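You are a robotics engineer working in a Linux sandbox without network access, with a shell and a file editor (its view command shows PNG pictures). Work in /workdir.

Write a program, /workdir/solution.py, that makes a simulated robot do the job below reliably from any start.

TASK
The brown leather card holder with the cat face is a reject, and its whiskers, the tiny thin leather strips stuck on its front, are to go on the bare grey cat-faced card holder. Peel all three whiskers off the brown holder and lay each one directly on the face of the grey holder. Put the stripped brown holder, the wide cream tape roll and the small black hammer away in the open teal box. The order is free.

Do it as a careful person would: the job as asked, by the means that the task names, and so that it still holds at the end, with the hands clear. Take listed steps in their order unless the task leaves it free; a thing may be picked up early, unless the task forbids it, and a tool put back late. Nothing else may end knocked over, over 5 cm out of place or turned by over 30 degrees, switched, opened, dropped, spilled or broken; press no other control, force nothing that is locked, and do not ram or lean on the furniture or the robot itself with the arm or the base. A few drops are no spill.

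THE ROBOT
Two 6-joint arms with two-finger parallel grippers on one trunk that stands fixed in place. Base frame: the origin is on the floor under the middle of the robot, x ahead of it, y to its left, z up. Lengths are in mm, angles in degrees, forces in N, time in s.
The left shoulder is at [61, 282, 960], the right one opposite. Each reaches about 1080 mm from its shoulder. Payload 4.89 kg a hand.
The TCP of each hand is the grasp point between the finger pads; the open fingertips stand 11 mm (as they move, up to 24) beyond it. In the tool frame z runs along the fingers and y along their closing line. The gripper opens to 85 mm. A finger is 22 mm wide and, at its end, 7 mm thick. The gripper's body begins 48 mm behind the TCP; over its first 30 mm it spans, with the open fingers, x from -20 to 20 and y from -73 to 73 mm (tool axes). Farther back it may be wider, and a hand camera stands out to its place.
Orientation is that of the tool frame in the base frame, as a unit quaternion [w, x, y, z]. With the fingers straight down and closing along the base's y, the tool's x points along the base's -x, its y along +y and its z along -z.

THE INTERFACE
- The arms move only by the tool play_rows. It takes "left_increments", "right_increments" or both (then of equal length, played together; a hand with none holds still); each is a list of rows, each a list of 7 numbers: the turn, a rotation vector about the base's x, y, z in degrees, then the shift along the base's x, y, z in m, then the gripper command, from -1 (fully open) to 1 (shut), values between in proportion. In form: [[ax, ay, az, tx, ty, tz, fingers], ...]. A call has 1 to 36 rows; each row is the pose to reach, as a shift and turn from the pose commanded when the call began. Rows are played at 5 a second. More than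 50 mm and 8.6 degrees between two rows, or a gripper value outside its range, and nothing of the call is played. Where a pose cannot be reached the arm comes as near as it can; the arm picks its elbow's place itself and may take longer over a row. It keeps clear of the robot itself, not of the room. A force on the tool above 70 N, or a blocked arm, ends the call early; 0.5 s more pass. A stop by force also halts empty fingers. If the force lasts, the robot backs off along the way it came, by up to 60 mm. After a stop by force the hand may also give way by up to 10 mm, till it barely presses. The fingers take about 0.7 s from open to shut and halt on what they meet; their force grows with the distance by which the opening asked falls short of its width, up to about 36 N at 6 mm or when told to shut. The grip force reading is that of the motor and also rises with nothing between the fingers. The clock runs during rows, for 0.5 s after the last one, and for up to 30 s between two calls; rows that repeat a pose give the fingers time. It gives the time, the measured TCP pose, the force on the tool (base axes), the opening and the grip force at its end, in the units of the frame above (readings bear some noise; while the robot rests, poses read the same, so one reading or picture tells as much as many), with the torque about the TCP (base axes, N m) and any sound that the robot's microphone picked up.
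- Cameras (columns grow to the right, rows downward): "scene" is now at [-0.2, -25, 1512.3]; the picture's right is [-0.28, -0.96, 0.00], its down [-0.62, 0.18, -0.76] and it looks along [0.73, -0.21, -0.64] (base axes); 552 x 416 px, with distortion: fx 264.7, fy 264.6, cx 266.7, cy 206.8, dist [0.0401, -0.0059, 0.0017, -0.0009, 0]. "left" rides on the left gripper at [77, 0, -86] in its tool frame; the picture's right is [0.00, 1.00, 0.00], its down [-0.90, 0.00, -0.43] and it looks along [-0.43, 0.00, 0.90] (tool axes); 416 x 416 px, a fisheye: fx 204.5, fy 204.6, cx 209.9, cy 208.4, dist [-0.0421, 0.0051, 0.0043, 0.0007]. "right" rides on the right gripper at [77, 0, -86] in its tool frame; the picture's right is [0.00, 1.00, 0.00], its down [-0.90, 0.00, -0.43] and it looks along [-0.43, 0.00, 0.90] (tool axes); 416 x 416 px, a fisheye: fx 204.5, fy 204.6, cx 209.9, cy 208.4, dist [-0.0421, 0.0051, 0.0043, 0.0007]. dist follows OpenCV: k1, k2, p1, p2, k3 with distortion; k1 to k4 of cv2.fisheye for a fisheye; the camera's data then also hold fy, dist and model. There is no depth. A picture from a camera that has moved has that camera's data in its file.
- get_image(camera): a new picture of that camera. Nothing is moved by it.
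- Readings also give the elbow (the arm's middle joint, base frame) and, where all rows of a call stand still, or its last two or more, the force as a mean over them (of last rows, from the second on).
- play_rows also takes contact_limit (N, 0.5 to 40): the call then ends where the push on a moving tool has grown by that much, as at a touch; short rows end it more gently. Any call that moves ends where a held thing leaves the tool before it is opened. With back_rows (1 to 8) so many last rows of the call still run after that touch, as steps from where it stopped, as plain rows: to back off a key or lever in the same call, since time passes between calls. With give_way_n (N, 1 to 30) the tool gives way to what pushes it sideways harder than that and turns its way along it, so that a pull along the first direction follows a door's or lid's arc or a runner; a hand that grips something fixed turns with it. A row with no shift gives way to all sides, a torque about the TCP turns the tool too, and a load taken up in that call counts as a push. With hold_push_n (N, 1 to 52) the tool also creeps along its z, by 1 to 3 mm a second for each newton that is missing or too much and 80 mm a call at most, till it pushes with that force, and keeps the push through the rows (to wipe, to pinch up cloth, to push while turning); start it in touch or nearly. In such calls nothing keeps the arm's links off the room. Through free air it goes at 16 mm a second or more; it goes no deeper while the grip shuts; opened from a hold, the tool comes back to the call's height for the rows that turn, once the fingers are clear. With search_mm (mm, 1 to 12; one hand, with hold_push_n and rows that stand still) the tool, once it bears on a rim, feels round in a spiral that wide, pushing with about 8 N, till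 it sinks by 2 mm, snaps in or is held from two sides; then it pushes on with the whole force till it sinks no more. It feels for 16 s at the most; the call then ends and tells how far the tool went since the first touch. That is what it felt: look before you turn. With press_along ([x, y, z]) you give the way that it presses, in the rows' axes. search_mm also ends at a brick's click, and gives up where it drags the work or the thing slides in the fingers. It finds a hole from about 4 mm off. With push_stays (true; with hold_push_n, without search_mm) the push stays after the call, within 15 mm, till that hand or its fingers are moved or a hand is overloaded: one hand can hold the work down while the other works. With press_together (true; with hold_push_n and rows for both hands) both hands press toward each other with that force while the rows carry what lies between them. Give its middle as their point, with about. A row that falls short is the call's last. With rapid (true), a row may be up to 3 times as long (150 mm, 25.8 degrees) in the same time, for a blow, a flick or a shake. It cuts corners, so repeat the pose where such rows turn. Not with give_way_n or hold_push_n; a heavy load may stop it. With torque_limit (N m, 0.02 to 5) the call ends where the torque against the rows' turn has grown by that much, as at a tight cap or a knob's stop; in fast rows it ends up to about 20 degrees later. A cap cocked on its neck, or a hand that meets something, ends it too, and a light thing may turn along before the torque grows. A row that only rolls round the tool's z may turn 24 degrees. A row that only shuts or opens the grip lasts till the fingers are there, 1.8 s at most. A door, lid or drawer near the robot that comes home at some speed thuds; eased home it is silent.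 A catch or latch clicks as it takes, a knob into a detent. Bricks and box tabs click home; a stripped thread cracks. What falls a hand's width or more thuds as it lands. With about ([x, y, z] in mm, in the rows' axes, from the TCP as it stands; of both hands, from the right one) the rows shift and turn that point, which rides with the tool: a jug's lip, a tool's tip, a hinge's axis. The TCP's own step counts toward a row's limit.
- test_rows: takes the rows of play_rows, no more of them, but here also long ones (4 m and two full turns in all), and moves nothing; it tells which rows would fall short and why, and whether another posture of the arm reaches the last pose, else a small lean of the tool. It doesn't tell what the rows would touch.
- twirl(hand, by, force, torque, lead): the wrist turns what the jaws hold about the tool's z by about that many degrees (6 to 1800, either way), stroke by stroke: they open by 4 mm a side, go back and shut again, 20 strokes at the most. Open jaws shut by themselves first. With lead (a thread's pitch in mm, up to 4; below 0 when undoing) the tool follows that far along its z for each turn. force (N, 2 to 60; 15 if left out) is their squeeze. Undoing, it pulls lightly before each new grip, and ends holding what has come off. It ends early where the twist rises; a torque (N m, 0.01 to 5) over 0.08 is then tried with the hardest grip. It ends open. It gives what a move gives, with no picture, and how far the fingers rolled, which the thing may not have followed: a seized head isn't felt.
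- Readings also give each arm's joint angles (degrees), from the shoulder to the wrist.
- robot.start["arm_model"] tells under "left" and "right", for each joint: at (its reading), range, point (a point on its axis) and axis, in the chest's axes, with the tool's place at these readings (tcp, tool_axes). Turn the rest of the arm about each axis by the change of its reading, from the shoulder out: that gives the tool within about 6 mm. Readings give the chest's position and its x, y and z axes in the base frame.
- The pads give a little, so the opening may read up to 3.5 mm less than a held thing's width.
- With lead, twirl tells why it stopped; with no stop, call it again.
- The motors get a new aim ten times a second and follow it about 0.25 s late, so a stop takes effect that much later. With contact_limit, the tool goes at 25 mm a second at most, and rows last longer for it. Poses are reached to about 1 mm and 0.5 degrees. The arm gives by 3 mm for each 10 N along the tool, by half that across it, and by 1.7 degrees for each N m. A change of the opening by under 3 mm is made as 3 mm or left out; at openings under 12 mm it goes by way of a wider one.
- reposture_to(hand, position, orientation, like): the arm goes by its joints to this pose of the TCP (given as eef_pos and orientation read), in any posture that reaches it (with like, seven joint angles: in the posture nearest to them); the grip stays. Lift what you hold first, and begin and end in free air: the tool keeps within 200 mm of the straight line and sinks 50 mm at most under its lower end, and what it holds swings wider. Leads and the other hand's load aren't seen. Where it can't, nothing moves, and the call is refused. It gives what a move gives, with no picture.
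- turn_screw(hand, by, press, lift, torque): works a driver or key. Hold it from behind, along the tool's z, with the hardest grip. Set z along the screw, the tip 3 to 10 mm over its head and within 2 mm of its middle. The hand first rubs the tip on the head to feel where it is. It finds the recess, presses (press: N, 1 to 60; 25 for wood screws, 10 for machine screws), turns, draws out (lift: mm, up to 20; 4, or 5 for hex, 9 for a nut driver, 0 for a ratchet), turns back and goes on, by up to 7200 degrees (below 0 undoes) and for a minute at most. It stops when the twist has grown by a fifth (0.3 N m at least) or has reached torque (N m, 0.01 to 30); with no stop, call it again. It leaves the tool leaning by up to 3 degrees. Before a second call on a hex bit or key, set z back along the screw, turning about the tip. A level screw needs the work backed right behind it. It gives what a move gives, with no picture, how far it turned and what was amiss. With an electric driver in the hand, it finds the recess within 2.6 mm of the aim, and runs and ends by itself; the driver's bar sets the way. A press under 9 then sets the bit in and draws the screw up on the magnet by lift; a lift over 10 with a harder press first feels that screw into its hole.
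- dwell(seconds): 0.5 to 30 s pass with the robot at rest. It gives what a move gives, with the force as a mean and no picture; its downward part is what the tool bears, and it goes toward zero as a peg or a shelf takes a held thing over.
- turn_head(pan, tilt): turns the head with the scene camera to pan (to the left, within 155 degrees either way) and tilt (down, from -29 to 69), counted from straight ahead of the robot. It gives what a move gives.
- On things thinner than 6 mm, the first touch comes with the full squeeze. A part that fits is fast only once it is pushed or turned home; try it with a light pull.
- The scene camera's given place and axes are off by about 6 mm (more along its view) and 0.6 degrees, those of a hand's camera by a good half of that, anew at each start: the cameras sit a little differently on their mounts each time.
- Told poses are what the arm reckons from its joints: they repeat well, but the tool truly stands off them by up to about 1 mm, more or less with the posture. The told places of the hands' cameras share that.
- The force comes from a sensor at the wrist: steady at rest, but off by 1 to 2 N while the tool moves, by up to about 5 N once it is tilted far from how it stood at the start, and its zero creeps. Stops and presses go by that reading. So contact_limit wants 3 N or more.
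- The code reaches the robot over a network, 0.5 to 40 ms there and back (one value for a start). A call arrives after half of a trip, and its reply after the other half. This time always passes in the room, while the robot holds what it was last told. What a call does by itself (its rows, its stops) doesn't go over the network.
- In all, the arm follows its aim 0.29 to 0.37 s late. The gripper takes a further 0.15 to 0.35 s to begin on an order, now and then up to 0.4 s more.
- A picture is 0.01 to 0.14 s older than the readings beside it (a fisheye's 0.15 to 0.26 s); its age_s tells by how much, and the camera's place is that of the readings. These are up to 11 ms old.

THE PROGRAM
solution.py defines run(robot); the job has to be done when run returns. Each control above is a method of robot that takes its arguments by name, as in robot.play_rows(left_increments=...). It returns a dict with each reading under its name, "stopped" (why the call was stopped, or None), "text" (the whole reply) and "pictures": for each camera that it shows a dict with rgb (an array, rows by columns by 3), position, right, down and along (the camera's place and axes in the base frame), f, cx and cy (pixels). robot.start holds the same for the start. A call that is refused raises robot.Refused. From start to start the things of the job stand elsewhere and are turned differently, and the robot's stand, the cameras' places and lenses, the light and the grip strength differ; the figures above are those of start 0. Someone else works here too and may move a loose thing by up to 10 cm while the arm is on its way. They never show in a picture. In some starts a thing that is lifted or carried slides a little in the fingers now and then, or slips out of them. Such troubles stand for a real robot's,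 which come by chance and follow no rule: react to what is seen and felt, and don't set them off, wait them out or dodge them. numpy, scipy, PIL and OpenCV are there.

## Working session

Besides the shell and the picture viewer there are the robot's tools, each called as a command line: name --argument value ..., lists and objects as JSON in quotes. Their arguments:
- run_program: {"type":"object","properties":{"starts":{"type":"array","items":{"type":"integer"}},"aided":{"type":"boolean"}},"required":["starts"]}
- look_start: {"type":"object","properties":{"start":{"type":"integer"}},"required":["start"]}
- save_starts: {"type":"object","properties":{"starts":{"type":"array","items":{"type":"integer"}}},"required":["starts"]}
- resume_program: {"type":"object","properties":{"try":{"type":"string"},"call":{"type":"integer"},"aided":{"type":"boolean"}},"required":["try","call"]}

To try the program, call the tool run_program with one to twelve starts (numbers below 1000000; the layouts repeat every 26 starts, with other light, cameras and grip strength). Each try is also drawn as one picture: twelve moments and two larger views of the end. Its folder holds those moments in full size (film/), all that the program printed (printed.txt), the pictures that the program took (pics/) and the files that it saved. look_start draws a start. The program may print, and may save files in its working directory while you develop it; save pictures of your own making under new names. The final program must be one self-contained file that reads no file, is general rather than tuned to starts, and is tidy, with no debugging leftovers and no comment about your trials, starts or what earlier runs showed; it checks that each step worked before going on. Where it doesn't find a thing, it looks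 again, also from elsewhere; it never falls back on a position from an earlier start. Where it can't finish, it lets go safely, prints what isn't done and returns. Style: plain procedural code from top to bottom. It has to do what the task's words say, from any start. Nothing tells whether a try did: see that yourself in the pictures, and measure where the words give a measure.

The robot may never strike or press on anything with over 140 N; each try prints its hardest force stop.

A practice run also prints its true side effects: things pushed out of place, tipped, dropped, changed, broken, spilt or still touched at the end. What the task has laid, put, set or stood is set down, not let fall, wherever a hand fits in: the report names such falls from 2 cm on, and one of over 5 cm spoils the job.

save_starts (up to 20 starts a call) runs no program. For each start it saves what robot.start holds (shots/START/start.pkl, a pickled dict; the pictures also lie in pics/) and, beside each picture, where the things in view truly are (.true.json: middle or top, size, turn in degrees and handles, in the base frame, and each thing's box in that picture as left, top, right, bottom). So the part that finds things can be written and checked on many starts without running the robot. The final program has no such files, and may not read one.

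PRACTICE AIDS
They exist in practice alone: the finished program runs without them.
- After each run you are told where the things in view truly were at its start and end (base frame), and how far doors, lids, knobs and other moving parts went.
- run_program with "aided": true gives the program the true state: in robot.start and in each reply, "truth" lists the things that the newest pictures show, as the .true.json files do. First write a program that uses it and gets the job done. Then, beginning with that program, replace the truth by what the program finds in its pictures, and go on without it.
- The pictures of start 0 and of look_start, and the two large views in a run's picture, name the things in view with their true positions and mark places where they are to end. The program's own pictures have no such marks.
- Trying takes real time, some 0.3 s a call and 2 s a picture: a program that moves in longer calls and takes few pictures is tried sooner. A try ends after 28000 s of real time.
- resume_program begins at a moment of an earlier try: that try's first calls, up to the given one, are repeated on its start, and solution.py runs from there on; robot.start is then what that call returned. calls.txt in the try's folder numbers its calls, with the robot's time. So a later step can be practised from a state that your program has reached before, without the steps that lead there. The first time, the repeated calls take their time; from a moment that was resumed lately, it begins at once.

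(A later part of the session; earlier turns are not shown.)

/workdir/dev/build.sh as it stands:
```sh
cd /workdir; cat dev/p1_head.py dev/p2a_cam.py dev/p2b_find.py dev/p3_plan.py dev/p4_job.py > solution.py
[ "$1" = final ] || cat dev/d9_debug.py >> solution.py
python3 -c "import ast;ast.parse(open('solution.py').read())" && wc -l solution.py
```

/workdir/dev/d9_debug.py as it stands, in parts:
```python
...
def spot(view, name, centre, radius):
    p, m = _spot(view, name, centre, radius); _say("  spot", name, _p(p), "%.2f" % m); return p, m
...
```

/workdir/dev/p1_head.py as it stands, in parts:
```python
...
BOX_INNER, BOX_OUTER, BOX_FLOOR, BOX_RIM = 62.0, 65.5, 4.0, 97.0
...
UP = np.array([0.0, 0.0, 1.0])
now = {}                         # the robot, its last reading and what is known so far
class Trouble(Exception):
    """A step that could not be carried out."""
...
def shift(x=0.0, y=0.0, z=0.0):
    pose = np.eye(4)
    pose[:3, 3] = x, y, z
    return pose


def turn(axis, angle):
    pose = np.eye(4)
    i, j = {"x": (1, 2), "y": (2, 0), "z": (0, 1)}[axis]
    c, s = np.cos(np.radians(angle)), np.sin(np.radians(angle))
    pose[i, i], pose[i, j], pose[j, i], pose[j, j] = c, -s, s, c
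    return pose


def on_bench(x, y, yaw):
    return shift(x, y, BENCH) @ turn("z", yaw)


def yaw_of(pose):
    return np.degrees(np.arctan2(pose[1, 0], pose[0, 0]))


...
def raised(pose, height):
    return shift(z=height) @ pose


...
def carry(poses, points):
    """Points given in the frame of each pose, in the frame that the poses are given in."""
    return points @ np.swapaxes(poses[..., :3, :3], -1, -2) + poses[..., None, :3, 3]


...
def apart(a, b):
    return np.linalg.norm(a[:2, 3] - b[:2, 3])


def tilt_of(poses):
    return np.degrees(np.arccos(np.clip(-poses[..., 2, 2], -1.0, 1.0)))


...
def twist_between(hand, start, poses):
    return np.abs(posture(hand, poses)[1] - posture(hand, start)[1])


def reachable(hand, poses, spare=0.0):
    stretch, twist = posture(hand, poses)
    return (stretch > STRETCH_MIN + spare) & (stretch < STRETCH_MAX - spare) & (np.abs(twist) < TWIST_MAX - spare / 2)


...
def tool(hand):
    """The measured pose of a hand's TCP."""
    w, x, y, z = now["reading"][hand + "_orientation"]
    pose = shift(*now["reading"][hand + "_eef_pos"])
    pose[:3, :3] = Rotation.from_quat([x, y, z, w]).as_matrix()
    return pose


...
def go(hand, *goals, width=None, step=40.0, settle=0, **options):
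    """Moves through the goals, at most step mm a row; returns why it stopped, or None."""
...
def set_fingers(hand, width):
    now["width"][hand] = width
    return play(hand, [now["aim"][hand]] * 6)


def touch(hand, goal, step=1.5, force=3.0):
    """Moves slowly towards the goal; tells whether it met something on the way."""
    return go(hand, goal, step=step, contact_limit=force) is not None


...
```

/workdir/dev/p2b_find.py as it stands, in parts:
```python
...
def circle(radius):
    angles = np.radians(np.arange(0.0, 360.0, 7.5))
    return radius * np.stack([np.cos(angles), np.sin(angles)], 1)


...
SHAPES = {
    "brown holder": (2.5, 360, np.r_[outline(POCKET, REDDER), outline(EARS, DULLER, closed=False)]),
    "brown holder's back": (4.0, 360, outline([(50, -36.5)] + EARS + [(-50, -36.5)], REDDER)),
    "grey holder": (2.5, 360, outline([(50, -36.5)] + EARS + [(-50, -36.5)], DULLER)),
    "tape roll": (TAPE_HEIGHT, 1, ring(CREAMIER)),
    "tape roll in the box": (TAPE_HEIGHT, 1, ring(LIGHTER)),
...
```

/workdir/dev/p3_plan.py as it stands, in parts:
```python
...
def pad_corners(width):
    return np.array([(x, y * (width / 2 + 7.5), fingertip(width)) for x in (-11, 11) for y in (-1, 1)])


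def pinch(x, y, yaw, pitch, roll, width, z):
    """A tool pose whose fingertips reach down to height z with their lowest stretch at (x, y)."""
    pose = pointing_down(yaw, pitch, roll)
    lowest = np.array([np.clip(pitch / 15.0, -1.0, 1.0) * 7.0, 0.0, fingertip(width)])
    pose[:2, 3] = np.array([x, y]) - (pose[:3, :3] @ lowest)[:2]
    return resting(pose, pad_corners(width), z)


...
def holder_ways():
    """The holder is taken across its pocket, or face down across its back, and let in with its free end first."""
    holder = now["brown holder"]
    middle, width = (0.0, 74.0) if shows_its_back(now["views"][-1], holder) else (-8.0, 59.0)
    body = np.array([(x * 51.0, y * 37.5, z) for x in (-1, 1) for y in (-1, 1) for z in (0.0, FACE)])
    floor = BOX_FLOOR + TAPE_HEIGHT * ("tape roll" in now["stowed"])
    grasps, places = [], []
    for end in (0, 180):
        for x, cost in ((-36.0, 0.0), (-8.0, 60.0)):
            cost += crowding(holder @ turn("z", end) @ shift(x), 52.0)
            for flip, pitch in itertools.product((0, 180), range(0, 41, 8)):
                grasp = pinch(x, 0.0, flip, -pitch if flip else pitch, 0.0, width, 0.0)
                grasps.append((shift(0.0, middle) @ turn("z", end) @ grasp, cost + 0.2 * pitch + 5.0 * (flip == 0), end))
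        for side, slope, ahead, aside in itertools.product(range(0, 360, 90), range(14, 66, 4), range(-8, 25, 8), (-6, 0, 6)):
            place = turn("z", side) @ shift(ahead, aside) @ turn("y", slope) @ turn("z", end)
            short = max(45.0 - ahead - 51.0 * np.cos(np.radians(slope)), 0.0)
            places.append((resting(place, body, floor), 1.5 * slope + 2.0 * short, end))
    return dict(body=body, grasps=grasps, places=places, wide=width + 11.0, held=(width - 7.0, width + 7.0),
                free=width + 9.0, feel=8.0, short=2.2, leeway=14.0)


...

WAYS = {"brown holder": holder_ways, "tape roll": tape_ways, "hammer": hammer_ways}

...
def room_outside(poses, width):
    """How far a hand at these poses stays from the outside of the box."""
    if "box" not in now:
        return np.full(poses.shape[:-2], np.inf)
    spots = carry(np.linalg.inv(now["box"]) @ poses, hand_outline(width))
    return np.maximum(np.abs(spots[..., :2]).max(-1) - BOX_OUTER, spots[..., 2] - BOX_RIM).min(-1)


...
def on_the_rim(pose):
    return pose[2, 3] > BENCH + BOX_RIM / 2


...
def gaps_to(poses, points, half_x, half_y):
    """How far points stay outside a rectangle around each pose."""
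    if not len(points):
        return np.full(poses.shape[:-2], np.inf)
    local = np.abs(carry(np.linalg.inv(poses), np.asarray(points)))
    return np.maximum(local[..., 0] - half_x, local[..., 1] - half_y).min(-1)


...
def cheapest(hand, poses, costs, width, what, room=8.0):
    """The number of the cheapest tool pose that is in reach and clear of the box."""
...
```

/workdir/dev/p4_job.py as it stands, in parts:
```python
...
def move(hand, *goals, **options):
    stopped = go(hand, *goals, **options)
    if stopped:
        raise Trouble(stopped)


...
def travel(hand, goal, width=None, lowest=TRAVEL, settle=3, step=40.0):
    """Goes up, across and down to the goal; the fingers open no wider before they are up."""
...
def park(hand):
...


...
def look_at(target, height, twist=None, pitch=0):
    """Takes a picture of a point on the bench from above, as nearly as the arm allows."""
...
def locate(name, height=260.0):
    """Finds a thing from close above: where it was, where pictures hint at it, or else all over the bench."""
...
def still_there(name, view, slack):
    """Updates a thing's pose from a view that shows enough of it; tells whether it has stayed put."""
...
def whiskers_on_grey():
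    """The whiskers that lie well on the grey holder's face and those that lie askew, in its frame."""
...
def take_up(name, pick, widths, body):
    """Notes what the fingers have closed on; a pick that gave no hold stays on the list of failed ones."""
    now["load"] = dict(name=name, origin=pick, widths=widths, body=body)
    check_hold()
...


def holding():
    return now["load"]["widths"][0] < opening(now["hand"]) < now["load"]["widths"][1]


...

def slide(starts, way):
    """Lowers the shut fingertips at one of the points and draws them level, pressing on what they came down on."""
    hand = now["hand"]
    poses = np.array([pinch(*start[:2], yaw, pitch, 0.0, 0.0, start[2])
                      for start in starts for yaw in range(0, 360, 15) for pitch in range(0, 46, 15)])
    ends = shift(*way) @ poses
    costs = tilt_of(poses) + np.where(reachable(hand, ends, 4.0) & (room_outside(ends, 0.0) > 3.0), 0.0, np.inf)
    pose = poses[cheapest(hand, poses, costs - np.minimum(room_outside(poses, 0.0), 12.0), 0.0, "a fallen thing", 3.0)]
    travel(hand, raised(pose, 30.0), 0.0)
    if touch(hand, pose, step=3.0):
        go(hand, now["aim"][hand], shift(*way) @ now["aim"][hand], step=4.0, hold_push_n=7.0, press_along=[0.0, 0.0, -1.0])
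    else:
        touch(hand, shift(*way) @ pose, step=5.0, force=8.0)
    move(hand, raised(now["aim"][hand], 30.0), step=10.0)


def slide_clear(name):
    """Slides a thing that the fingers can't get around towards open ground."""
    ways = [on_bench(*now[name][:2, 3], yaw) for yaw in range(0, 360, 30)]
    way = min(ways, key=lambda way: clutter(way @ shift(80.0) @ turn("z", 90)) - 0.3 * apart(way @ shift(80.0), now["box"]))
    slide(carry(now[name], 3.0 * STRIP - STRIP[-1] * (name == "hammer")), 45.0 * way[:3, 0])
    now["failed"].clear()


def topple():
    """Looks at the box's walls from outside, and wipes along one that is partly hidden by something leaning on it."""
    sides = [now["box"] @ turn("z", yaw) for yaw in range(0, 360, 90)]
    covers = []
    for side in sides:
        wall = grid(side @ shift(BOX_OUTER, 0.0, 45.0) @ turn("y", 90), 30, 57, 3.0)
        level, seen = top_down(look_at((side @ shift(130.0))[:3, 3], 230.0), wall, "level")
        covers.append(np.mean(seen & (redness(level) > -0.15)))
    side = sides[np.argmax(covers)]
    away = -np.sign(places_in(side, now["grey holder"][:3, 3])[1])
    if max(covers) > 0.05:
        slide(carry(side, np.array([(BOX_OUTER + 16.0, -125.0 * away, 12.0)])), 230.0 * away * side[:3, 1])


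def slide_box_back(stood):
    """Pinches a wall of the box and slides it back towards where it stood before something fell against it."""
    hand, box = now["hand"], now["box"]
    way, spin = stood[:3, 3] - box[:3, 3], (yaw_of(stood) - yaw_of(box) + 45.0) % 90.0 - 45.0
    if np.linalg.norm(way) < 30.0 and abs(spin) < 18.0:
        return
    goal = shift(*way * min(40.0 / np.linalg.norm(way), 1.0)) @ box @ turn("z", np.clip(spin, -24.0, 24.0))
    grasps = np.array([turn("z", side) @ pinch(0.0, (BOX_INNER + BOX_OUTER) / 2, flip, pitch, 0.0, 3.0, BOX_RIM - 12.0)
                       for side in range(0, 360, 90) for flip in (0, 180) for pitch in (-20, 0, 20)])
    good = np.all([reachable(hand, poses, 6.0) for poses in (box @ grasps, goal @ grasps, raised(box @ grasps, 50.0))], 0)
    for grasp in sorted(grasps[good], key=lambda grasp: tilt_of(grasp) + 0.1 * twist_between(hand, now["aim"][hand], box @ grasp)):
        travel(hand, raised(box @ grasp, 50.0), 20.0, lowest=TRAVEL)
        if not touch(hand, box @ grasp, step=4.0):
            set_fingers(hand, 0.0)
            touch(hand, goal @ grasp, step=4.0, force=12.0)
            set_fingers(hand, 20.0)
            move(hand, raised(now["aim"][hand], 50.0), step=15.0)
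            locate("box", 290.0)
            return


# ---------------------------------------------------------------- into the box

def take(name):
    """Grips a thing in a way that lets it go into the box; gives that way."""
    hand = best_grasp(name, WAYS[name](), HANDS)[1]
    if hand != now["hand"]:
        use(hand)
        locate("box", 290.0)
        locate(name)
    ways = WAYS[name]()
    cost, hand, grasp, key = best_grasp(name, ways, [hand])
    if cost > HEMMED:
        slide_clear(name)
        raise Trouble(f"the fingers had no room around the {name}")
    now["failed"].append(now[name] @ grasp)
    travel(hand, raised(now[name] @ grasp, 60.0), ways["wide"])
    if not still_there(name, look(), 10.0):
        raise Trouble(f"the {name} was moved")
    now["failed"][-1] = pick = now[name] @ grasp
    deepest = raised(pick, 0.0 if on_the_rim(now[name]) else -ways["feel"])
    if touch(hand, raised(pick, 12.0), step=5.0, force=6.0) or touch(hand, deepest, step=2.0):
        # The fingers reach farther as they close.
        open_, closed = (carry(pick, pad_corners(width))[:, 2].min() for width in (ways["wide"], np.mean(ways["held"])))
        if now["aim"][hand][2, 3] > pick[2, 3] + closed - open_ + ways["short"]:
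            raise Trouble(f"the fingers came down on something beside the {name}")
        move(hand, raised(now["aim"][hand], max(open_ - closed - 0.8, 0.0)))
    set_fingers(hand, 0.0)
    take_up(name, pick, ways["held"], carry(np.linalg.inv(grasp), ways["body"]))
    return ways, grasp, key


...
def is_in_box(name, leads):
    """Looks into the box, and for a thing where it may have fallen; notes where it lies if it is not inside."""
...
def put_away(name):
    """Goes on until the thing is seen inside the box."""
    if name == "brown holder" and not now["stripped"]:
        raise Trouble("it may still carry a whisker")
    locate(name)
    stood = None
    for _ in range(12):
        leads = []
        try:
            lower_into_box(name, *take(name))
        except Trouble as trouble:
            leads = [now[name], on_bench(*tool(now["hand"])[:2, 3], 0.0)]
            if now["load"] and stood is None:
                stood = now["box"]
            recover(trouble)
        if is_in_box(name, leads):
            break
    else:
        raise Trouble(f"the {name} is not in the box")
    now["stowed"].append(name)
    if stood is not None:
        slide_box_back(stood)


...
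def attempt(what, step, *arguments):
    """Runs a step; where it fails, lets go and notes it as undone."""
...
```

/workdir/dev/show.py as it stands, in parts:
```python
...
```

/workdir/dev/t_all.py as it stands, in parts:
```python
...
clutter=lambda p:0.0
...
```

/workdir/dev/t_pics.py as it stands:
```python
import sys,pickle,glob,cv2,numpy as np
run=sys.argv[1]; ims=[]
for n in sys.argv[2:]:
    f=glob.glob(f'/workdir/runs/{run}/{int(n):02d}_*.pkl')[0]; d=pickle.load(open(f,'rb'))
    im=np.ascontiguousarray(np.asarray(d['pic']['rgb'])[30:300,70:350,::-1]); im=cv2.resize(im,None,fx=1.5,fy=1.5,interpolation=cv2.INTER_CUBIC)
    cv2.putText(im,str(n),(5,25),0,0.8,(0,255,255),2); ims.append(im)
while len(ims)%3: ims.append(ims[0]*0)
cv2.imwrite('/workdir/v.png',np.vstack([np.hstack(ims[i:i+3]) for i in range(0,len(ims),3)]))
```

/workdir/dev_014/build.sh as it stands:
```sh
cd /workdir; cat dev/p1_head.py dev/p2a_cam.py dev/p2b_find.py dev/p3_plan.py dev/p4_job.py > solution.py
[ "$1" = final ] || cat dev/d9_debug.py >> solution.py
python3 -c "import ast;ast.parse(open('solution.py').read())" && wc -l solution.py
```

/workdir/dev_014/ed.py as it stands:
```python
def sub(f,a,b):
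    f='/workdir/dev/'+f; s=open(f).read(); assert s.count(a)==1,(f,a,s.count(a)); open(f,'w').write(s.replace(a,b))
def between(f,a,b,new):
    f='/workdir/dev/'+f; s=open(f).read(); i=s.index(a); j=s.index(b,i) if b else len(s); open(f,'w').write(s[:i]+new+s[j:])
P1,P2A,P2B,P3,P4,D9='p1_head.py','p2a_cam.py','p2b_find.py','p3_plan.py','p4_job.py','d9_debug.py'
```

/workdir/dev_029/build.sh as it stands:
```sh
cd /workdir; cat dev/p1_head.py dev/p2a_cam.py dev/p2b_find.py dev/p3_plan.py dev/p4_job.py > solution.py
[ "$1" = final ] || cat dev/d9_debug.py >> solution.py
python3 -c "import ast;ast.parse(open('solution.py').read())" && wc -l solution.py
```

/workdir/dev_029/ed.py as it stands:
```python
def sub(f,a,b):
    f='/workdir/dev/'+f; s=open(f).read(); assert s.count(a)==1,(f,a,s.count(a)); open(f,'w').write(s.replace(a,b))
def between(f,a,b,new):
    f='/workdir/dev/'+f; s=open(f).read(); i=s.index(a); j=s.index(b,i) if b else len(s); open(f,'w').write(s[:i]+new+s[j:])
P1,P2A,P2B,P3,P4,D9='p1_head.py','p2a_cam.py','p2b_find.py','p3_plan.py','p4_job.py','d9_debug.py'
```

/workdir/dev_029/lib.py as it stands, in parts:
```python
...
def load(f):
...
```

```bash
cd /workdir; python3 dev/show.py 035_start46 424 560 '' | grep -v "recover\|release\|glance\|strips\|spot box" | cut -c1-170 | head -40; python3 dev/t_pics.py 035_start46 46 47 54 58 61 64; cat dev/t_end.py
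```

```text
 424.5 r take/touch 11 CL [817.2 -2.3 761.0] goal [817.2 -2.2 757.2] tilt 0 F [-0.5 0.1 0.4] T [-0.04 -0.02 -0.01] w 85.1 STOP 11 the force on the tool change
 425.4 r put_away/take 1  [817.1 -2.2 763.9] goal [817.2 -2.3 764.3] tilt 0 F [-0.5 0.5 -0.3] T [-0.08 -0.09 0.0] w 85.1
 427.7 r take/set_fingers 6  [817.2 -2.3 765.1] goal [817.2 -2.3 764.3] tilt 0 F [-0.5 0.1 2.4] T [-0.04 -0.02 0.01] w 75.2
 430.4 r lower_into_box/bring 10  [741.8 58.3 888.3] goal [742.1 58.1 888.2] tilt 0 F [0.0 0.2 -0.5] T [-0.02 -0.01 -0.01] w 75.2
 430.4 TROUBLE the brown holder won't go into the box as it is held
 442.8 LOOK 62_put_away-is_in_box-locate-follow 
 442.8   spot brown holder (932.2 10.3 847.0 y-135) 0.00
 445.6 LOOK 63_put_away-is_in_box-follow 
 445.6   spot brown holder (710.5 76.8 750.0 y-31) 0.96
 453.7 LOOK 64_put_away-take 
 453.7   still brown holder (710.5 76.8 750.0 y-31) (710.9 77.0 750.0 y-30) 0.71 True
 456.7 r take/touch 10 {'contact_limit': 6.0} [681.3 94.6 778.8] goal [681.2 94.3 778.6] tilt 8 F [0.0 -0.2 0.4] T [0.03 0.0 0.02] w 84.9
 459.6 r take/touch 11 CL [681.5 94.8 762.4] goal [681.2 94.3 758.6] tilt 8 F [-0.2 -0.6 1.3] T [0.09 -0.01 0.01] w 85.1 STOP 11 the force on the tool change
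 460.5 r put_away/take 1  [681.4 94.6 765.6] goal [681.5 94.8 765.6] tilt 8 F [-0.3 -0.4 -0.1] T [0.06 -0.04 0.0] w 84.9
 462.8 r take/set_fingers 6  [681.0 94.2 766.5] goal [681.5 94.8 765.6] tilt 8 F [-0.5 1.3 1.7] T [0.01 -0.08 0.0] w 75.2
 467.8 r lower_into_box/bring 22  [966.6 4.3 965.2] goal [966.9 5.2 965.5] tilt 34 F [-2.3 0.9 1.4] T [-0.15 -0.21 -0.19] w 75.2
 467.8 LOOK 65_put_away-lower_into_box 
 471.9 r put_away/lower_into_box 16 CL [966.6 4.6 902.5] goal [966.9 5.2 902.4] tilt 34 F [-2.1 0.9 2.0] T [-0.14 -0.16 -0.15] w 75.2
 476.0 r put_away/lower_into_box 16 CL [966.7 4.5 840.2] goal [966.9 5.2 839.5] tilt 34 F [-1.8 0.6 2.2] T [-0.1 -0.15 -0.1] w 75.2 STOP 16 the force on the tool change
 480.8 r put_away/lower_into_box 9  [966.5 5.4 965.3] goal [966.9 5.2 965.5] tilt 34 F [-2.2 0.8 1.5] T [-0.12 -0.22 -0.18] w 84.0
 482.5 LOOK 66_put_away-is_in_box-locate-follow 
 482.5   spot hammer (996.3 267.1 750.0 y-171) 0.67
 482.5   spot hammer (890.2 -115.6 750.0 y-134) 0.65
 482.5   spot hammer (662.5 -35.4 750.0 y-46) 0.63
 482.5   spot hammer (1038.0 -283.8 750.0 y-162) 0.67
 482.5   spot hammer (751.9 157.6 750.0 y-48) 0.60
 482.5   spot hammer (861.8 154.9 750.0 y45) 0.58
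 482.5   spot hammer (1039.5 -285.7 750.0 y-157) 0.79
 490.2 LOOK 67_put_away-locate-follow 
 490.2   spot hammer (1039.9 -286.5 750.0 y-157) 0.96
 498.9 LOOK 68_put_away-take 
 498.9   still hammer (1039.9 -286.5 750.0 y-157) (1040.7 -286.2 750.0 y-156) 0.97 True
 501.6 r take/touch 10 {'contact_limit': 6.0} [1025.8 -292.6 789.8] goal [1025.9 -292.6 789.7] tilt 30 F [-1.4 0.2 1.5] T [0.0 -0.1 -0.03] w 27.6
 503.7 r take/touch 7 CL [1025.9 -292.2 777.8] goal [1025.9 -292.6 777.7] tilt 30 F [-1.5 -0.1 1.3] T [0.04 -0.12 -0.02] w 27.6
 506.0 r take/set_fingers 6  [1025.9 -292.2 777.7] goal [1025.9 -292.6 777.7] tilt 30 F [-1.7 -0.3 1.7] T [0.06 -0.13 0.03] w 15.2
 509.6 r lower_into_box/bring 15  [990.3 -157.8 931.9] goal [990.5 -158.8 932.3] tilt 30 F [-1.7 -0.5 -0.5] T [0.09 -0.12 0.05] w 15.2
 513.1 r lower_into_box/bring 14  [948.3 1.3 969.8] goal [948.2 0.8 969.9] tilt 30 F [-1.2 -1.1 -0.8] T [0.18 -0.1 0.09] w 15.2
 513.1 LOOK 69_put_away-lower_into_box 
 517.3 r put_away/lower_into_box 17 CL [948.5 1.0 903.2] goal [948.2 0.8 903.2] tilt 30 F [-1.2 -0.8 -0.3] T [0.13 -0.08 0.08] w 15.2
 520.0 r put_away/lower_into_box 17 CL [948.3 1.0 870.0] goal [948.2 0.8 836.9] tilt 30 F [-1.3 -0.9 -0.3] T [0.14 -0.09 0.09] w 15.2 STOP 11 the force on the tool change
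exec(open('/workdir/dev/lib.py').read())
ims=[]; rows=[]
for r in sorted(sum([glob.glob(f'/workdir/runs/{p}*') for p in sys.argv[1:]],[])):
    fs=sorted(glob.glob(r+'/*.pkl'),key=os.path.getmtime); fs=sorted(fs,key=lambda f:int(os.path.basename(f).split('_')[0]))
    g=[f for f in fs if 'on_grey' in f][-1]; d=pickle.load(open(g,'rb')); now['mount']=d['now']['mount']; v=load(g)
    im=bgr(top_down(v,grid(d['now']['grey holder']@shift(0,0,FACE),66,50,0.55))[0][::-1],1.3); cv2.putText(im,r.split('/')[-1],(3,14),0,0.5,(0,0,255),1); ims.append(im)
    best=None
    for f in fs:
        if 'put_away-locate' in f:
            d=pickle.load(open(f,'rb'))
            if apart(d['tool'],d['now']['box'])<90: best=f
    d=pickle.load(open(best,'rb')); now['mount']=d['now']['mount']; v=load(best)
    rows.append(bgr(top_down(v,grid(d['now']['box']@shift(0,0,70),90,90,0.75))[0][::-1],1.5))
tile(ims+rows,len(ims))
```

View /workdir/v.png

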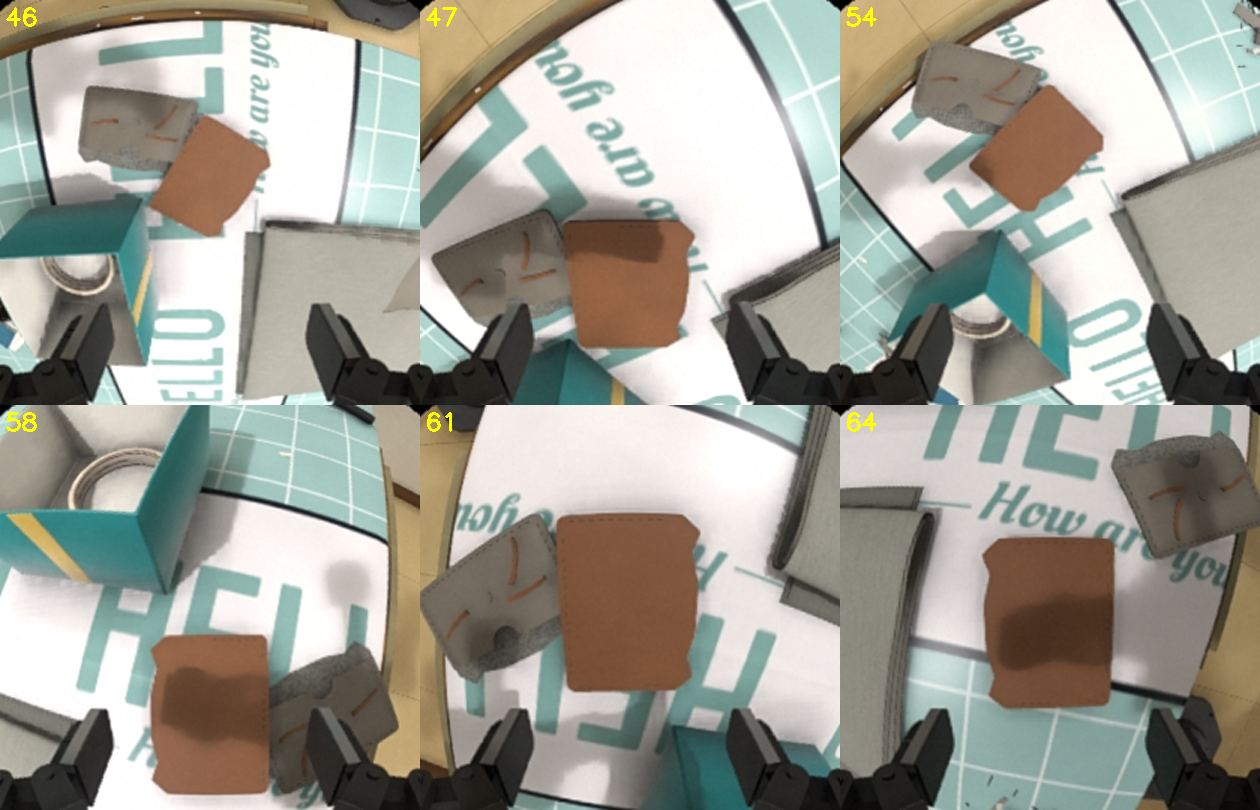

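```bash
cd /workdir; cat dev/lib.py; cat > /tmp/a.py <<'E'
exec(open('/workdir/dev/lib.py').read())
now['stripped']=True
for n in (41,45,46,49,52,54,57,60,63):
    f=glob.glob(f'/workdir/runs/035_start46/{n:02d}_*.pkl')[0]; d=pickle.load(open(f,'rb')); now['mount']=d['now']['mount']; v=load(f)
    p,m=spot(v,'grey holder',np.array([790,-50,750.]),110.); print(n,np.round(p[:2,3]),round(yaw_of(p)),round(m,2))
E
python3 /tmp/a.py
```

```text
import glob,pickle,time,json,os,sys
for f in sorted(glob.glob('/workdir/dev/p[1234]*.py')): exec(open(f).read())
now['mount']={}; now['stripped']=False
NAMES={'brown':'brown cat holder','grey':'cat card holder','tape':'double-sided tape roll','hammer':'small hammer','box':'gift box'}
def load(f):
    d=pickle.load(open(f,'rb')); h=d['hand']
    if h in HANDS:
        q=Rotation.from_matrix(d['tool'][:3,:3]).as_quat()
        now['reading']={h+'_eef_pos':d['tool'][:3,3],h+'_orientation':[q[3],*q[:3]],h+'_width':d['width']}
    v=as_view(h,d['pic']); v['truth']=d['truth']; v['file']=f; v['tool']=d['tool']; return v
def truth(v,k):
    for t in v['truth'] or []:
        if t['name']==NAMES[k]: return on_bench(*t.get('centre',t.get('top'))[:2],t['yaw'])
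def bgr(im,gain=1): return np.ascontiguousarray(np.clip(im*gain,0,255).astype(np.uint8)[...,::-1])
def tile(ims,cols,out='v.png',sc=1):
    ims=[cv2.resize(i if i.ndim==3 else cv2.cvtColor(i,cv2.COLOR_GRAY2BGR),None,fx=sc,fy=sc,interpolation=cv2.INTER_CUBIC) for i in ims]
    H=max(i.shape[0] for i in ims);W=max(i.shape[1] for i in ims)
    ims=[cv2.copyMakeBorder(i,0,H-i.shape[0],0,W-i.shape[1],0) for i in ims]
    while len(ims)%cols: ims.append(ims[0]*0)
    cv2.imwrite(out,cv2.vconcat([cv2.hconcat(ims[i:i+cols]) for i in range(0,len(ims),cols)]))
np.set_printoptions(precision=2,suppress=True,linewidth=160)
def start_views(s):
    d=pickle.load(open(f'/workdir/shots/{s}/start.pkl','rb')); now['reading']=d
    T={}
    for c in ['scene','left','right']:
        for t in json.load(open(f'/workdir/shots/{s}/pics/000_{c}.true.json'))['things']:
            for k,n in NAMES.items():
                if t['name']==n: T[k]=on_bench(*t.get('centre',t.get('top'))[:2],t['yaw'])
    return [as_view(c,d['pictures'][c]) for c in ('scene','left','right')],T
FULL={'brown':'brown holder','grey':'grey holder','tape':'tape roll','hammer':'hammer','box':'box'}
def err(p,T,name):
    sym=SHAPES[name][1]
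    return apart(p,T), 0 if sym==1 else (yaw_of(p)-yaw_of(T)+sym/2)%sym-sym/2
41 [826. -49.] -59 0.94
45 [825. -49.] -59 0.69
46 [826. -49.] -59 0.69
49 [826. -49.] -59 0.71
52 [826. -49.] -59 0.71
54 [ 812. -135.] -45 0.43
57 [745. -52.] -97 0.53
60 [745. -52.] -97 0.53
63 [743. -51.] -97 0.63
```

```bash
cd /workdir; python3 dev/show.py 035_start46 520 700 '' | grep "spot grey\|LOOK" | cut -c1-100 | head -24; ls runs/035_start46/*.pkl | sed -n '70,74p'; python3 dev/t_pics.py 035_start46 70 71 72 73 74 75
```

```text
 526.2 LOOK 70_put_away-is_in_box-locate-follow 
 530.6 LOOK 71_s-whiskers_on_grey-locate-follow 
 530.6   spot grey holder (744.7 -52.1 750.0 y-97) 0.81
 530.6   spot grey holder (744.6 -52.1 750.0 y-97) 0.81
 534.7 LOOK 72_s-whiskers_on_grey-locate-follow 
 534.7   spot grey holder (744.1 -50.8 750.0 y-97) 0.71
 534.7   spot grey holder (744.2 -51.0 750.0 y-97) 0.71
 540.6 LOOK 73_s-whiskers_on_grey-locate-follow 
 540.6   spot grey holder (743.7 -51.1 750.0 y-97) 0.63
 540.6   spot grey holder (743.6 -50.9 750.0 y-97) 0.64
 544.2 LOOK 74_whiskers-whiskers_on_grey-locate 
 544.2   spot grey holder (1141.8 -83.3 750.0 y-39) 0.68
 548.0 LOOK 75_s-whiskers_on_grey-locate-follow 
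 548.0   spot grey holder (1107.7 -94.4 750.0 y110) 0.51
 548.0   spot grey holder (1048.0 40.2 750.0 y31) 0.51
 552.7 LOOK 76_whiskers-whiskers_on_grey-locate 
 552.7   spot grey holder (1021.1 -4.8 750.0 y-49) 0.66
 556.8 LOOK 77_s-whiskers_on_grey-locate-follow 
 556.8   spot grey holder (1145.8 -91.4 750.0 y47) 0.65
 556.8   spot grey holder (1145.6 -91.4 750.0 y47) 0.65
 560.3 LOOK 78_s-whiskers_on_grey-locate-follow 
 560.3   spot grey holder (1133.7 -60.6 750.0 y36) 0.56
 560.3   spot grey holder (1133.5 -60.1 750.0 y36) 0.57
 563.5 LOOK 79_s-whiskers_on_grey-locate-follow 
runs/035_start46/70_put_away-is_in_box-locate-follow-look_at.pkl
runs/035_start46/71_s-whiskers_on_grey-locate-follow-look_at.pkl
runs/035_start46/72_s-whiskers_on_grey-locate-follow-look_at.pkl
runs/035_start46/73_s-whiskers_on_grey-locate-follow-look_at.pkl
runs/035_start46/74_whiskers-whiskers_on_grey-locate-look_at.pkl
```

View /workdir/v.png

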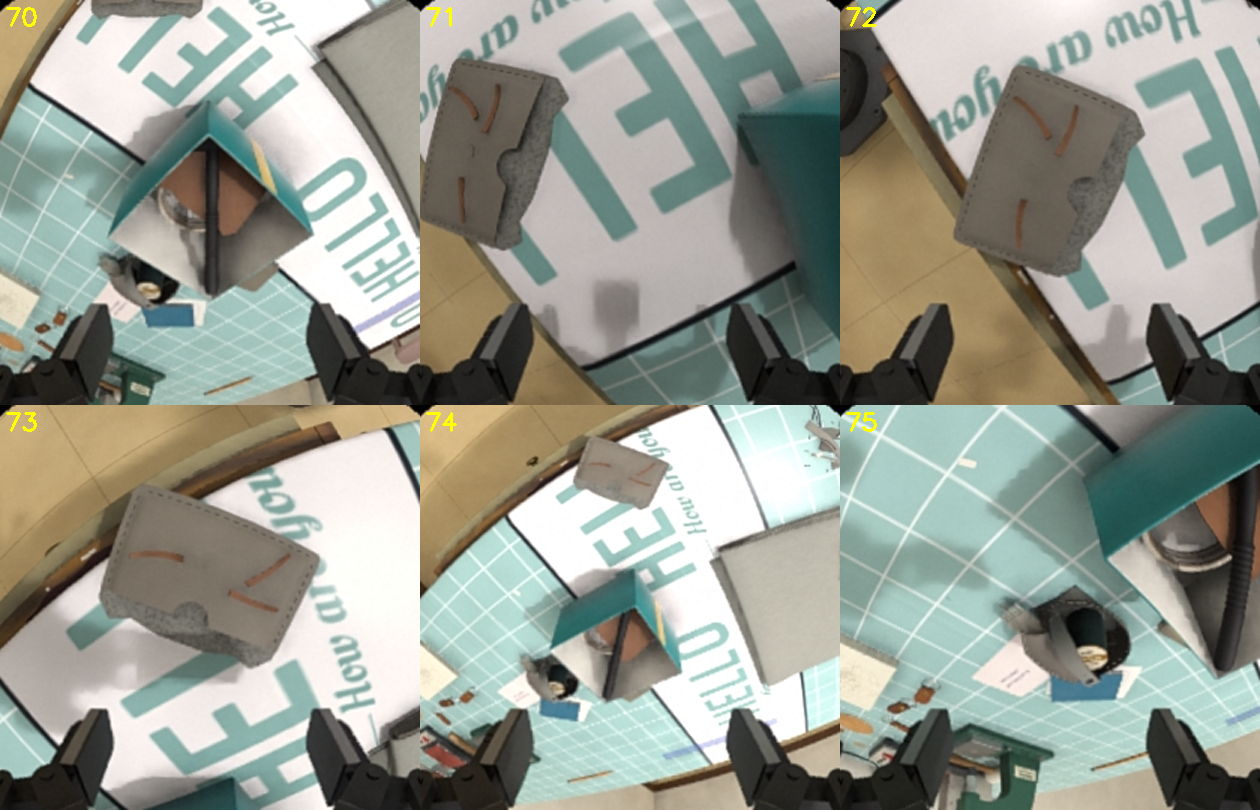

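```bash
cd /workdir; grep -H "TROUBLE" runs/02[1-9]*/log.txt runs/035*/log.txt | sed 's/runs.//; s/.log.txt: *[0-9.]* TROUBLE//; s/stopped in row [0-9]* (.* hand): //; s/; the commanded.*//' | awk '{k=$1; $1=""; c[$0]++; if(!s[$0 k]++) r[$0]=r[$0]" "k} END{for(x in c) print c[x], x, ":", substr(r[x],1,150)}' | sed 's/_start/s/g' | sort -rn; python3 - <<'E'
import glob,pickle,numpy as np
# jumps of things between their first and later sightings, before any handling
for r in sorted(glob.glob('/workdir/runs/02[1579]*')+glob.glob('/workdir/runs/035*')):
    import re
    seen={}
    for l in open(r+'/log.txt'):
        m=re.match(r' *([\d.]+) +spot (grey holder|box) \(([-\d.]+) ([-\d.]+).*\) ([\d.]+)',l)
        if m and float(m[5])>0.85:
            p=np.array([float(m[3]),float(m[4])])
            if m[2] in seen and np.linalg.norm(p-seen[m[2]])>15 and float(m[1])>25: print(r[-11:],m[1],m[2],seen[m[2]],p)
            seen[m[2]]=p
E
```

```text
56  the held thing left the tool :  021s25 025s26 025s30 025s31 026s12 026s25 026s26 026s30 026s31 026s4 027s36 028s11 028_st
6  neither arm can bring the hammer into the box :  025s26
6  a whisker is nowhere to be seen :  026s25 026s31 029s41
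5  the brown holder is not between the fingers :  026s30 028s16 029s41
4  the whisker is not between the fingers :  026s25 026s31
4  the fingers came down on something beside the brown holder :  035s46
3  the hammer is not between the fingers :  026s30
2  the grey holder is not where it was :  021s24 021s42
1  the hand can't get to a whisker :  029s41
1  the hammer was moved :  028s11
1  the hammer is not where it was :  025s31
1  the hammer did not get down into the box: the force on the tool changed by as much as was asked :  026s25
1  the fingers had no room around the brown holder :  035s46
1  the fingers came down on something beside the hammer :  026s30
1  the brown holder won't go into the box as it is held :  035s46
1  the brown holder was moved :  029s41
1  the brown holder is not where it was :  026s30
1  the brown holder did not get down into the box: the held thing left the tool :  026s25
025_start27 28.2 grey holder [ 665.4 -151.5] [ 649.9 -154.8]
029_start41 456.7 box [873.7 -47.4] [885.5 -73.1]
029_start41 502.6 grey holder [719.9 -84.8] [ 727.  -119.6]
035_start45 32.0 grey holder [700.5  88.2] [683.6  92.8]
035_start46 30.9 grey holder [810.9 -38.1] [823.8 -49.9]
035_start48 31.2 grey holder [776.7  27.7] [754.4  21.7]
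```

```bash
cd /workdir; python3 - <<'E'
exec(open('dev/ed.py').read())
between(P4,'def slide(starts, way):','def topple():','''def slide(starts, way):
    """Lowers the shut fingertips at the first point they can and draws them level, pressing on what they meet there."""
    hand = now["hand"]
    choices = list(itertools.product(range(len(starts)), range(0, 360, 15), range(0, 46, 15)))
    poses = np.array([pinch(*starts[i][:2], yaw, pitch, 0.0, 0.0, starts[i][2]) for i, yaw, pitch in choices])
    ends = shift(*way) @ poses
    costs = np.array([8.0 * i + pitch for i, _, pitch in choices]) - np.minimum(room_outside(poses, 0.0), 12.0)
    costs[~reachable(hand, ends, 4.0) | (room_outside(ends, 0.0) < 3.0)] = np.inf
    pose = poses[cheapest(hand, poses, costs, 0.0, "a fallen thing", 3.0)]
    travel(hand, raised(pose, 30.0), 0.0)
    if touch(hand, pose, step=3.0):
        go(hand, now["aim"][hand], shift(*way) @ now["aim"][hand], step=4.0, hold_push_n=6.0, press_along=[0.0, 0.0, -1.0])
    else:
        touch(hand, shift(*way) @ pose, step=5.0, force=8.0)
    move(hand, raised(now["aim"][hand], 30.0), step=10.0)


def gaps_around(name, pose):
    """How far a thing at this pose stays from the box and from the grey holder."""
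    points = carry(pose, np.insert(SHAPES[name][2][:, :2], 2, 0.0, axis=1))
    return np.array([gaps_to(now["box"], points, BOX_OUTER, BOX_OUTER), gaps_to(now["grey holder"], points, 51.0, 37.0)])


def slide_clear(name):
    """Slides a thing that the fingers can't get around towards open ground, only a little if it touches the grey holder."""
    pose, ways = now[name], np.c_[circle(1.0)[::3], np.zeros(16)]
    costs = [clutter(shift(*80.0 * way) @ on_bench(*pose[:2, 3], np.degrees(np.arctan2(way[1], way[0])) + 90.0))
             - np.minimum(gaps_around(name, shift(*30.0 * way) @ pose), 30.0) @ (1.0, 1.5) for way in ways]
    length = 22.0 if gaps_around(name, pose)[1] < 10.0 else 45.0
    middle = -35.0 if name == "hammer" else 0.0
    slide(carry(pose, np.array([(middle + x, 0.0, 0.0) for x in (0, -15, 15, -30, 30)])), length * ways[np.argmin(costs)])
    now["failed"].clear()


''')
between(P4,'def slide_box_back(stood):','# ---------------------------------------------------------------- into the box','''def put_back(name, stood):
    """Pinches the box or the grey holder and slides it towards where it stood before something fell against it."""
    hand, symmetry, ways = now["hand"], SHAPES[name][1], sliding_ways(name)
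    for _ in range(2):
        if still_there(name, look_at(now[name][:3, 3], 280.0), 10.0):
            break
    pose = now[name]
    spin = (yaw_of(stood) - yaw_of(pose) + symmetry / 2) % symmetry - symmetry / 2
    if apart(pose, stood) < 30.0 and abs(spin) < 18.0:
        return
    way = shift(*0.8 * (stood - pose)[:3, 3] + UP) @ pose @ turn("z", 0.8 * spin) @ np.linalg.inv(pose)
    picks = [pose @ grasp for grasp in ways["grasps"]]
    for pick in sorted(picks, key=lambda pick: tilt_of(pick) + 0.1 * twist_between(hand, now["aim"][hand], pick)):
        stages = np.array([raised(pick, 50.0), pick, way @ pick, raised(way @ pick, 50.0)])
        if reachable(hand, stages, 6.0).all() and (name == "box" or room_outside(stages, ways["wide"]).min() > 5.0):
            travel(hand, stages[0], ways["wide"])
            if close_on(pick, ways, ways["feel"]):
                touch(hand, way @ now["aim"][hand], step=4.0, force=12.0)
                set_fingers(hand, ways["wide"])
                move(hand, raised(now["aim"][hand], 50.0), step=15.0)
                now[name] = way @ pose @ shift(z=-1.0)
                locate(name, 280.0)
                return


''')
between(P4,'''    deepest = raised(pick, 0.0 if on_the_rim(now[name]) else -ways["feel"])''','''    take_up(name, pick, ways["held"], carry(np.linalg.inv(grasp), ways["body"]))''','''    if not close_on(pick, ways, 0.0 if on_the_rim(now[name]) else ways["feel"]):
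        raise Trouble(f"the fingers came down on something beside the {name}")
''')
sub(P4,'''def holding():''','''def close_on(pick, ways, depth):
    """Goes down to a pick, or feels for the ground this far below it, and shuts the fingers unless something bars them."""
    hand = now["hand"]
    if touch(hand, raised(pick, 12.0), step=5.0, force=6.0) or touch(hand, raised(pick, -depth), step=2.0):
        # The fingers reach farther as they close.
        open_, closed = (carry(pick, pad_corners(width))[:, 2].min() for width in (ways["wide"], np.mean(ways["held"])))
        if now["aim"][hand][2, 3] > pick[2, 3] + closed - open_ + ways["short"]:
            return False
        move(hand, raised(now["aim"][hand], max(open_ - closed - 0.8, 0.0)))
    set_fingers(hand, 0.0)
    return True


def holding():''')
sub(P4,'''    stood = None
''','''    stood = {}
''')
sub(P4,'''            if now["load"] and stood is None:
                stood = now["box"]
''','''            if now["load"] and not stood:
                stood = {other: now[other] for other in ("box", "grey holder")}
''')
sub(P4,'''    if stood is not None:
        slide_box_back(stood)
''','''    for other, pose in stood.items():
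        attempt(f"keeping the {other} in its place", put_back, other, pose)
''')
sub(P3,'''WAYS = {"brown holder"''','''def sliding_ways(name):
    """To be slid, the box is pinched by a wall and the grey holder across its pocket."""
    leans = list(itertools.product((0, 180), (-20, 0, 20)))
    if name == "box":
        grasps = [turn("z", side) @ pinch(0.0, (BOX_INNER + BOX_OUTER) / 2, flip, pitch, 0.0, 3.0, BOX_RIM - 12.0)
                  for side in range(0, 360, 90) for flip, pitch in leans]
        return dict(grasps=grasps, wide=20.0, held=(0.0, 6.0), feel=0.0, short=0.0)
    grasps = [pinch(x, -8.0, flip, pitch, 0.0, 59.0, 0.0) for x in (0.0, -30.0, 30.0) for flip, pitch in leans]
    return dict(grasps=grasps, wide=70.0, held=(52.0, 66.0), feel=8.0, short=2.2)


WAYS = {"brown holder"''')
sub(P3,'''            for flip, pitch in itertools.product((0, 180), range(0, 41, 8)):''','''            for flip, pitch in itertools.product((0, 180), (-30, -15, 0, 8, 16, 24, 32, 40)):''')
sub(P3,'''cost + 0.2 * pitch + 5.0 * (flip == 0), end))''','''cost + 0.2 * abs(pitch) + 5.0 * (flip == 0), end))''')
E
sh dev/build.sh; grep -n -E " (35[0-2]|48[0-2])\." runs/035_start46/calls.txt | cut -c1-60; python3 dev/t_all.py 0 5 20 22 | cut -c1-100
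```

```text
1602 solution.py
168:168 350.3 s play_rows
169:169 350.3 s get_image
170:170 352.7 s play_rows
171:171 352.8 s get_image
229:229 480.8 s play_rows
230:230 482.5 s play_rows
231:231 482.5 s get_image
 0 tl  24 t 0/12 s12 2s | br  54 t32/ 6 s26 2s | hr 129 t30/10 s40 1s |
 5 tr  37 t15/23 s18 2s | br  59 t32/10 s22 1s | hr 128 t 0/45 s45 1s |
20 tr  83 t30/35 s18 1s | br  80 t 0/38 s38 1s | hr 166 t20/40 s60 1s |
22 tl  31 t 0/18 s18 2s | bl  57 t32/ 6 s26 2s | hr 136 t10/30 s40 1s |
```

```bash
cd /workdir; sh dev/build.sh && python3 dev/mk_resume.py 035_start46 52 "['tape roll']" <<'E'
stood = now["grey holder"]
locate("box", 290.0)
locate("brown holder")
slide_clear("brown holder")
put_away("brown holder")
put_back("grey holder", shift(38.0, 30.0) @ stood @ turn("z", 30))
put_back("grey holder", stood)
print(len(whiskers_on_grey()[0]))
park(now["hand"])
E
```

```text
1602 solution.py
```

resume_program --try "035_start46" --call 171 --aided true

```text
start 46: the program ran to its end; ended at 500 s after 77 calls; force stops 0; side effects: none; picture: runs/036_start46/film.png
truly, at the start (base frame, mm): cat card holder middle [827.0, -49.0, 753.0], turned -59.0 degrees; brown cat holder middle [715.0, 79.0, 753.0], turned -45.0 degrees; double-sided tape roll middle [879.0, 108.0, 762.0], turned -45.0 degrees; small hammer middle [1040.0, -286.0, 758.0], turned -157.0 degrees; tape liner scrap middle [531.0, 225.0, 752.0], turned -45.0 degrees; leather offcut middle [552.0, 209.0, 751.0], turned -45.0 degrees; thread wisp middle [530.0, 216.0, 750.0], turned -45.0 degrees; leather offcut middle [569.0, 188.0, 750.0], turned -45.0 degrees; leather offcut middle [589.0, 201.0, 752.0], turned -45.0 degrees; leather offcut middle [593.0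, 185.0, 752.0], turned -45.0 degrees; leather offcut middle [604.0, 203.0, 752.0], turned -45.0 degrees; leather offcut middle [563.0, 244.0, 751.0], turned -45.0 degrees
truly, at the end (base frame, mm): crooked brown whisker middle [798.0, -33.0, 756.0], turned 4.0 degrees; cat card holder middle [830.0, -44.0, 753.0], turned -55.0 degrees; brown whisker middle [815.0, -22.0, 756.0], turned -55.0 degrees; brown whisker middle [841.0, -69.0, 756.0], turned 136.0 degrees; brown cat holder middle [968.0, 20.0, 774.0], turned 134.0 degrees; small hammer middle [1040.0, -286.0, 758.0], turned -157.0 degrees
truly, parts that move: table drawer slides from 0 (shut) to 280 (open) mm: 0 at the start, 0 to 0 on the way, 0 at the end
Trying again: the fingers came down on something beside the brown holder
3
end 500 s
```

```bash
cd /workdir; python3 dev/show.py 036_start46 0 560 'cat' | grep "slide\|spot brown holder ([78]\|spot grey\|still grey\|TROUB\|put_back" | cut -c1-190 | head -40
```

```text
 358.0   spot brown holder (814.3 33.3 750.0 y13) 0.95
 363.4 r slide/touch 11 CL [814.2 33.5 781.1] goal [814.3 33.3 774.2] tilt 0 F [-0.7 0.3 1.1] T [-0.07 -0.05 -0.03] w 0.0 STOP 11 the force on the tool change
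 365.4 r slide_clear/slide 7 {'hold_push_n': 6.0 'press_along': [0.0 0.0 -1.0]} [799.1 48.8 780.9] goal [798.6 49.1 781.1] tilt 0 F [0.9 -2.1 5.9] T [0.0 -0.09 -0.01] w 0.0
 366.9 r slide_clear/slide 4  [798.3 49.1 808.2] goal [799.1 48.8 810.9] tilt 0 F [-0.6 0.4 -0.5] T [-0.05 -0.09 -0.03] w 0.0
 369.9   spot brown holder (799.6 47.9 750.0 y13) 0.93
 378.7 TROUBLE the fingers came down on something beside the brown holder
 385.4   spot brown holder (799.2 48.1 750.0 y14) 0.94
 397.6   spot brown holder (801.1 48.3 750.0 y13) 0.93
 446.8 LOOK 13_put_back car(812 -35 753 y-59) brc(956 12 774 y136 t178)
 446.8   spot grey holder (814.2 -34.2 750.0 y-59) 0.93
 446.8   still grey holder (826.0 -48.9 750.0 y-59) (814.2 -34.2 750.0 y-59) 0.45 False
 448.7 LOOK 14_put_back car(812 -35 753 y-59) brc(956 12 774 y136 t178)
 448.7   still grey holder (814.2 -34.2 750.0 y-59) (813.8 -34.4 750.0 y-59) 0.93 True
 456.8 l put_back/close_on 1  [791.1 -12.8 772.5] goal [791.1 -12.9 772.3] tilt 20 F [0.1 0.8 0.8] T [-0.03 0.06 -0.06] w 69.9
 461.7 l put_back/touch 9 {'contact_limit': 12.0} [824.7 -11.9 773.6] goal [824.5 -11.5 773.3] tilt 20 F [-0.2 0.4 0.0] T [-0.01 0.01 -0.05] w 58.9
 464.0 l put_back/set_fingers 6  [824.7 -11.9 773.6] goal [824.5 -11.5 773.3] tilt 20 F [0.4 -0.1 0.1] T [0.04 0.06 -0.04] w 69.9
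 465.4 play left put_back 4  [824.7 -12.0 822.9] goal [824.5 -11.5 823.3] tilt 20 F [0.7 0.2 -0.3] T [0.01 0.11 -0.07] w 69.9
 468.6 LOOK 15_put_back-locate-follow car(853 -23 753 y-35) brc(968 20 774 y134 t178)
 468.6   spot grey holder (855.3 -22.6 750.0 y-35) 0.93
 470.4 LOOK 16_put_back car(853 -23 753 y-35) brc(968 20 774 y134 t178)
 470.4   still grey holder (855.3 -22.6 750.0 y-35) (855.0 -22.6 750.0 y-35) 0.92 True
 478.8 l put_back/close_on 1  [826.0 -12.3 771.5] goal [826.1 -12.2 772.2] tilt 20 F [0.4 0.5 0.1] T [-0.02 0.04 -0.05] w 69.9
 483.1 l put_back/touch 6 {'contact_limit': 12.0} [807.7 -24.3 773.3] goal [807.8 -24.4 773.2] tilt 20 F [2.2 0.3 3.0] T [0.12 0.16 -0.08] w 58.9
 485.2 l put_back/set_fingers 6  [807.9 -24.5 772.5] goal [807.8 -24.4 773.2] tilt 20 F [0.4 0.1 0.5] T [0.05 0.07 -0.06] w 69.9
 486.7 play left put_back 4  [807.7 -24.6 822.5] goal [807.8 -24.4 823.2] tilt 20 F [0.1 0.0 -0.1] T [0.05 0.02 -0.04] w 69.9
 489.9 LOOK 17_put_back-locate-follow car(830 -44 753 y-55) brc(968 20 774 y134 t178)
 489.9   spot grey holder (831.9 -43.8 750.0 y-55) 0.92
 492.6   spot grey holder (831.0 -43.8 750.0 y-55) 0.95
```

```bash
cd /workdir; python3 dev/show.py 028_start31 0 420 'brown c' | grep "TROUB\|LOOK 3[0-3]" | cut -c1-150; sed -n '147,151p' runs/028_start31/calls.txt; sh dev/build.sh && python3 dev/mk_resume.py 028_start31 31 "[]" <<'E'
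print(is_in_box("brown holder", [now["brown holder"], on_bench(*tool(now["hand"])[:2, 3], 0.0)]))
put_away("brown holder")
park(now["hand"])
E
```

```text
 173.0 TROUBLE stopped in row 8 (right hand): the held thing left the tool; the commanded pose is now the measured one
 242.6 TROUBLE stopped in row 7 (right hand): the held thing left the tool; the commanded pose is now the measured one
 282.9 LOOK 30_put_away-locate-follow brc(645 79 753 y-43)
 288.8 LOOK 31_put_away-take brc(645 79 753 y-43)
 301.3 TROUBLE stopped in row 18 (right hand): the held thing left the tool; the commanded pose is now the measured one
 308.6 LOOK 32_put_away-follow brc(802 2 789 y-125 t66)
 312.1 LOOK 33_put_away-follow brc(802 2 789 y-125 t66)
147 303.1 s play_rows
148 305.3 s play_rows
149 306.1 s play_rows
150 308.6 s play_rows
151 308.6 s get_image
1602 solution.py
```

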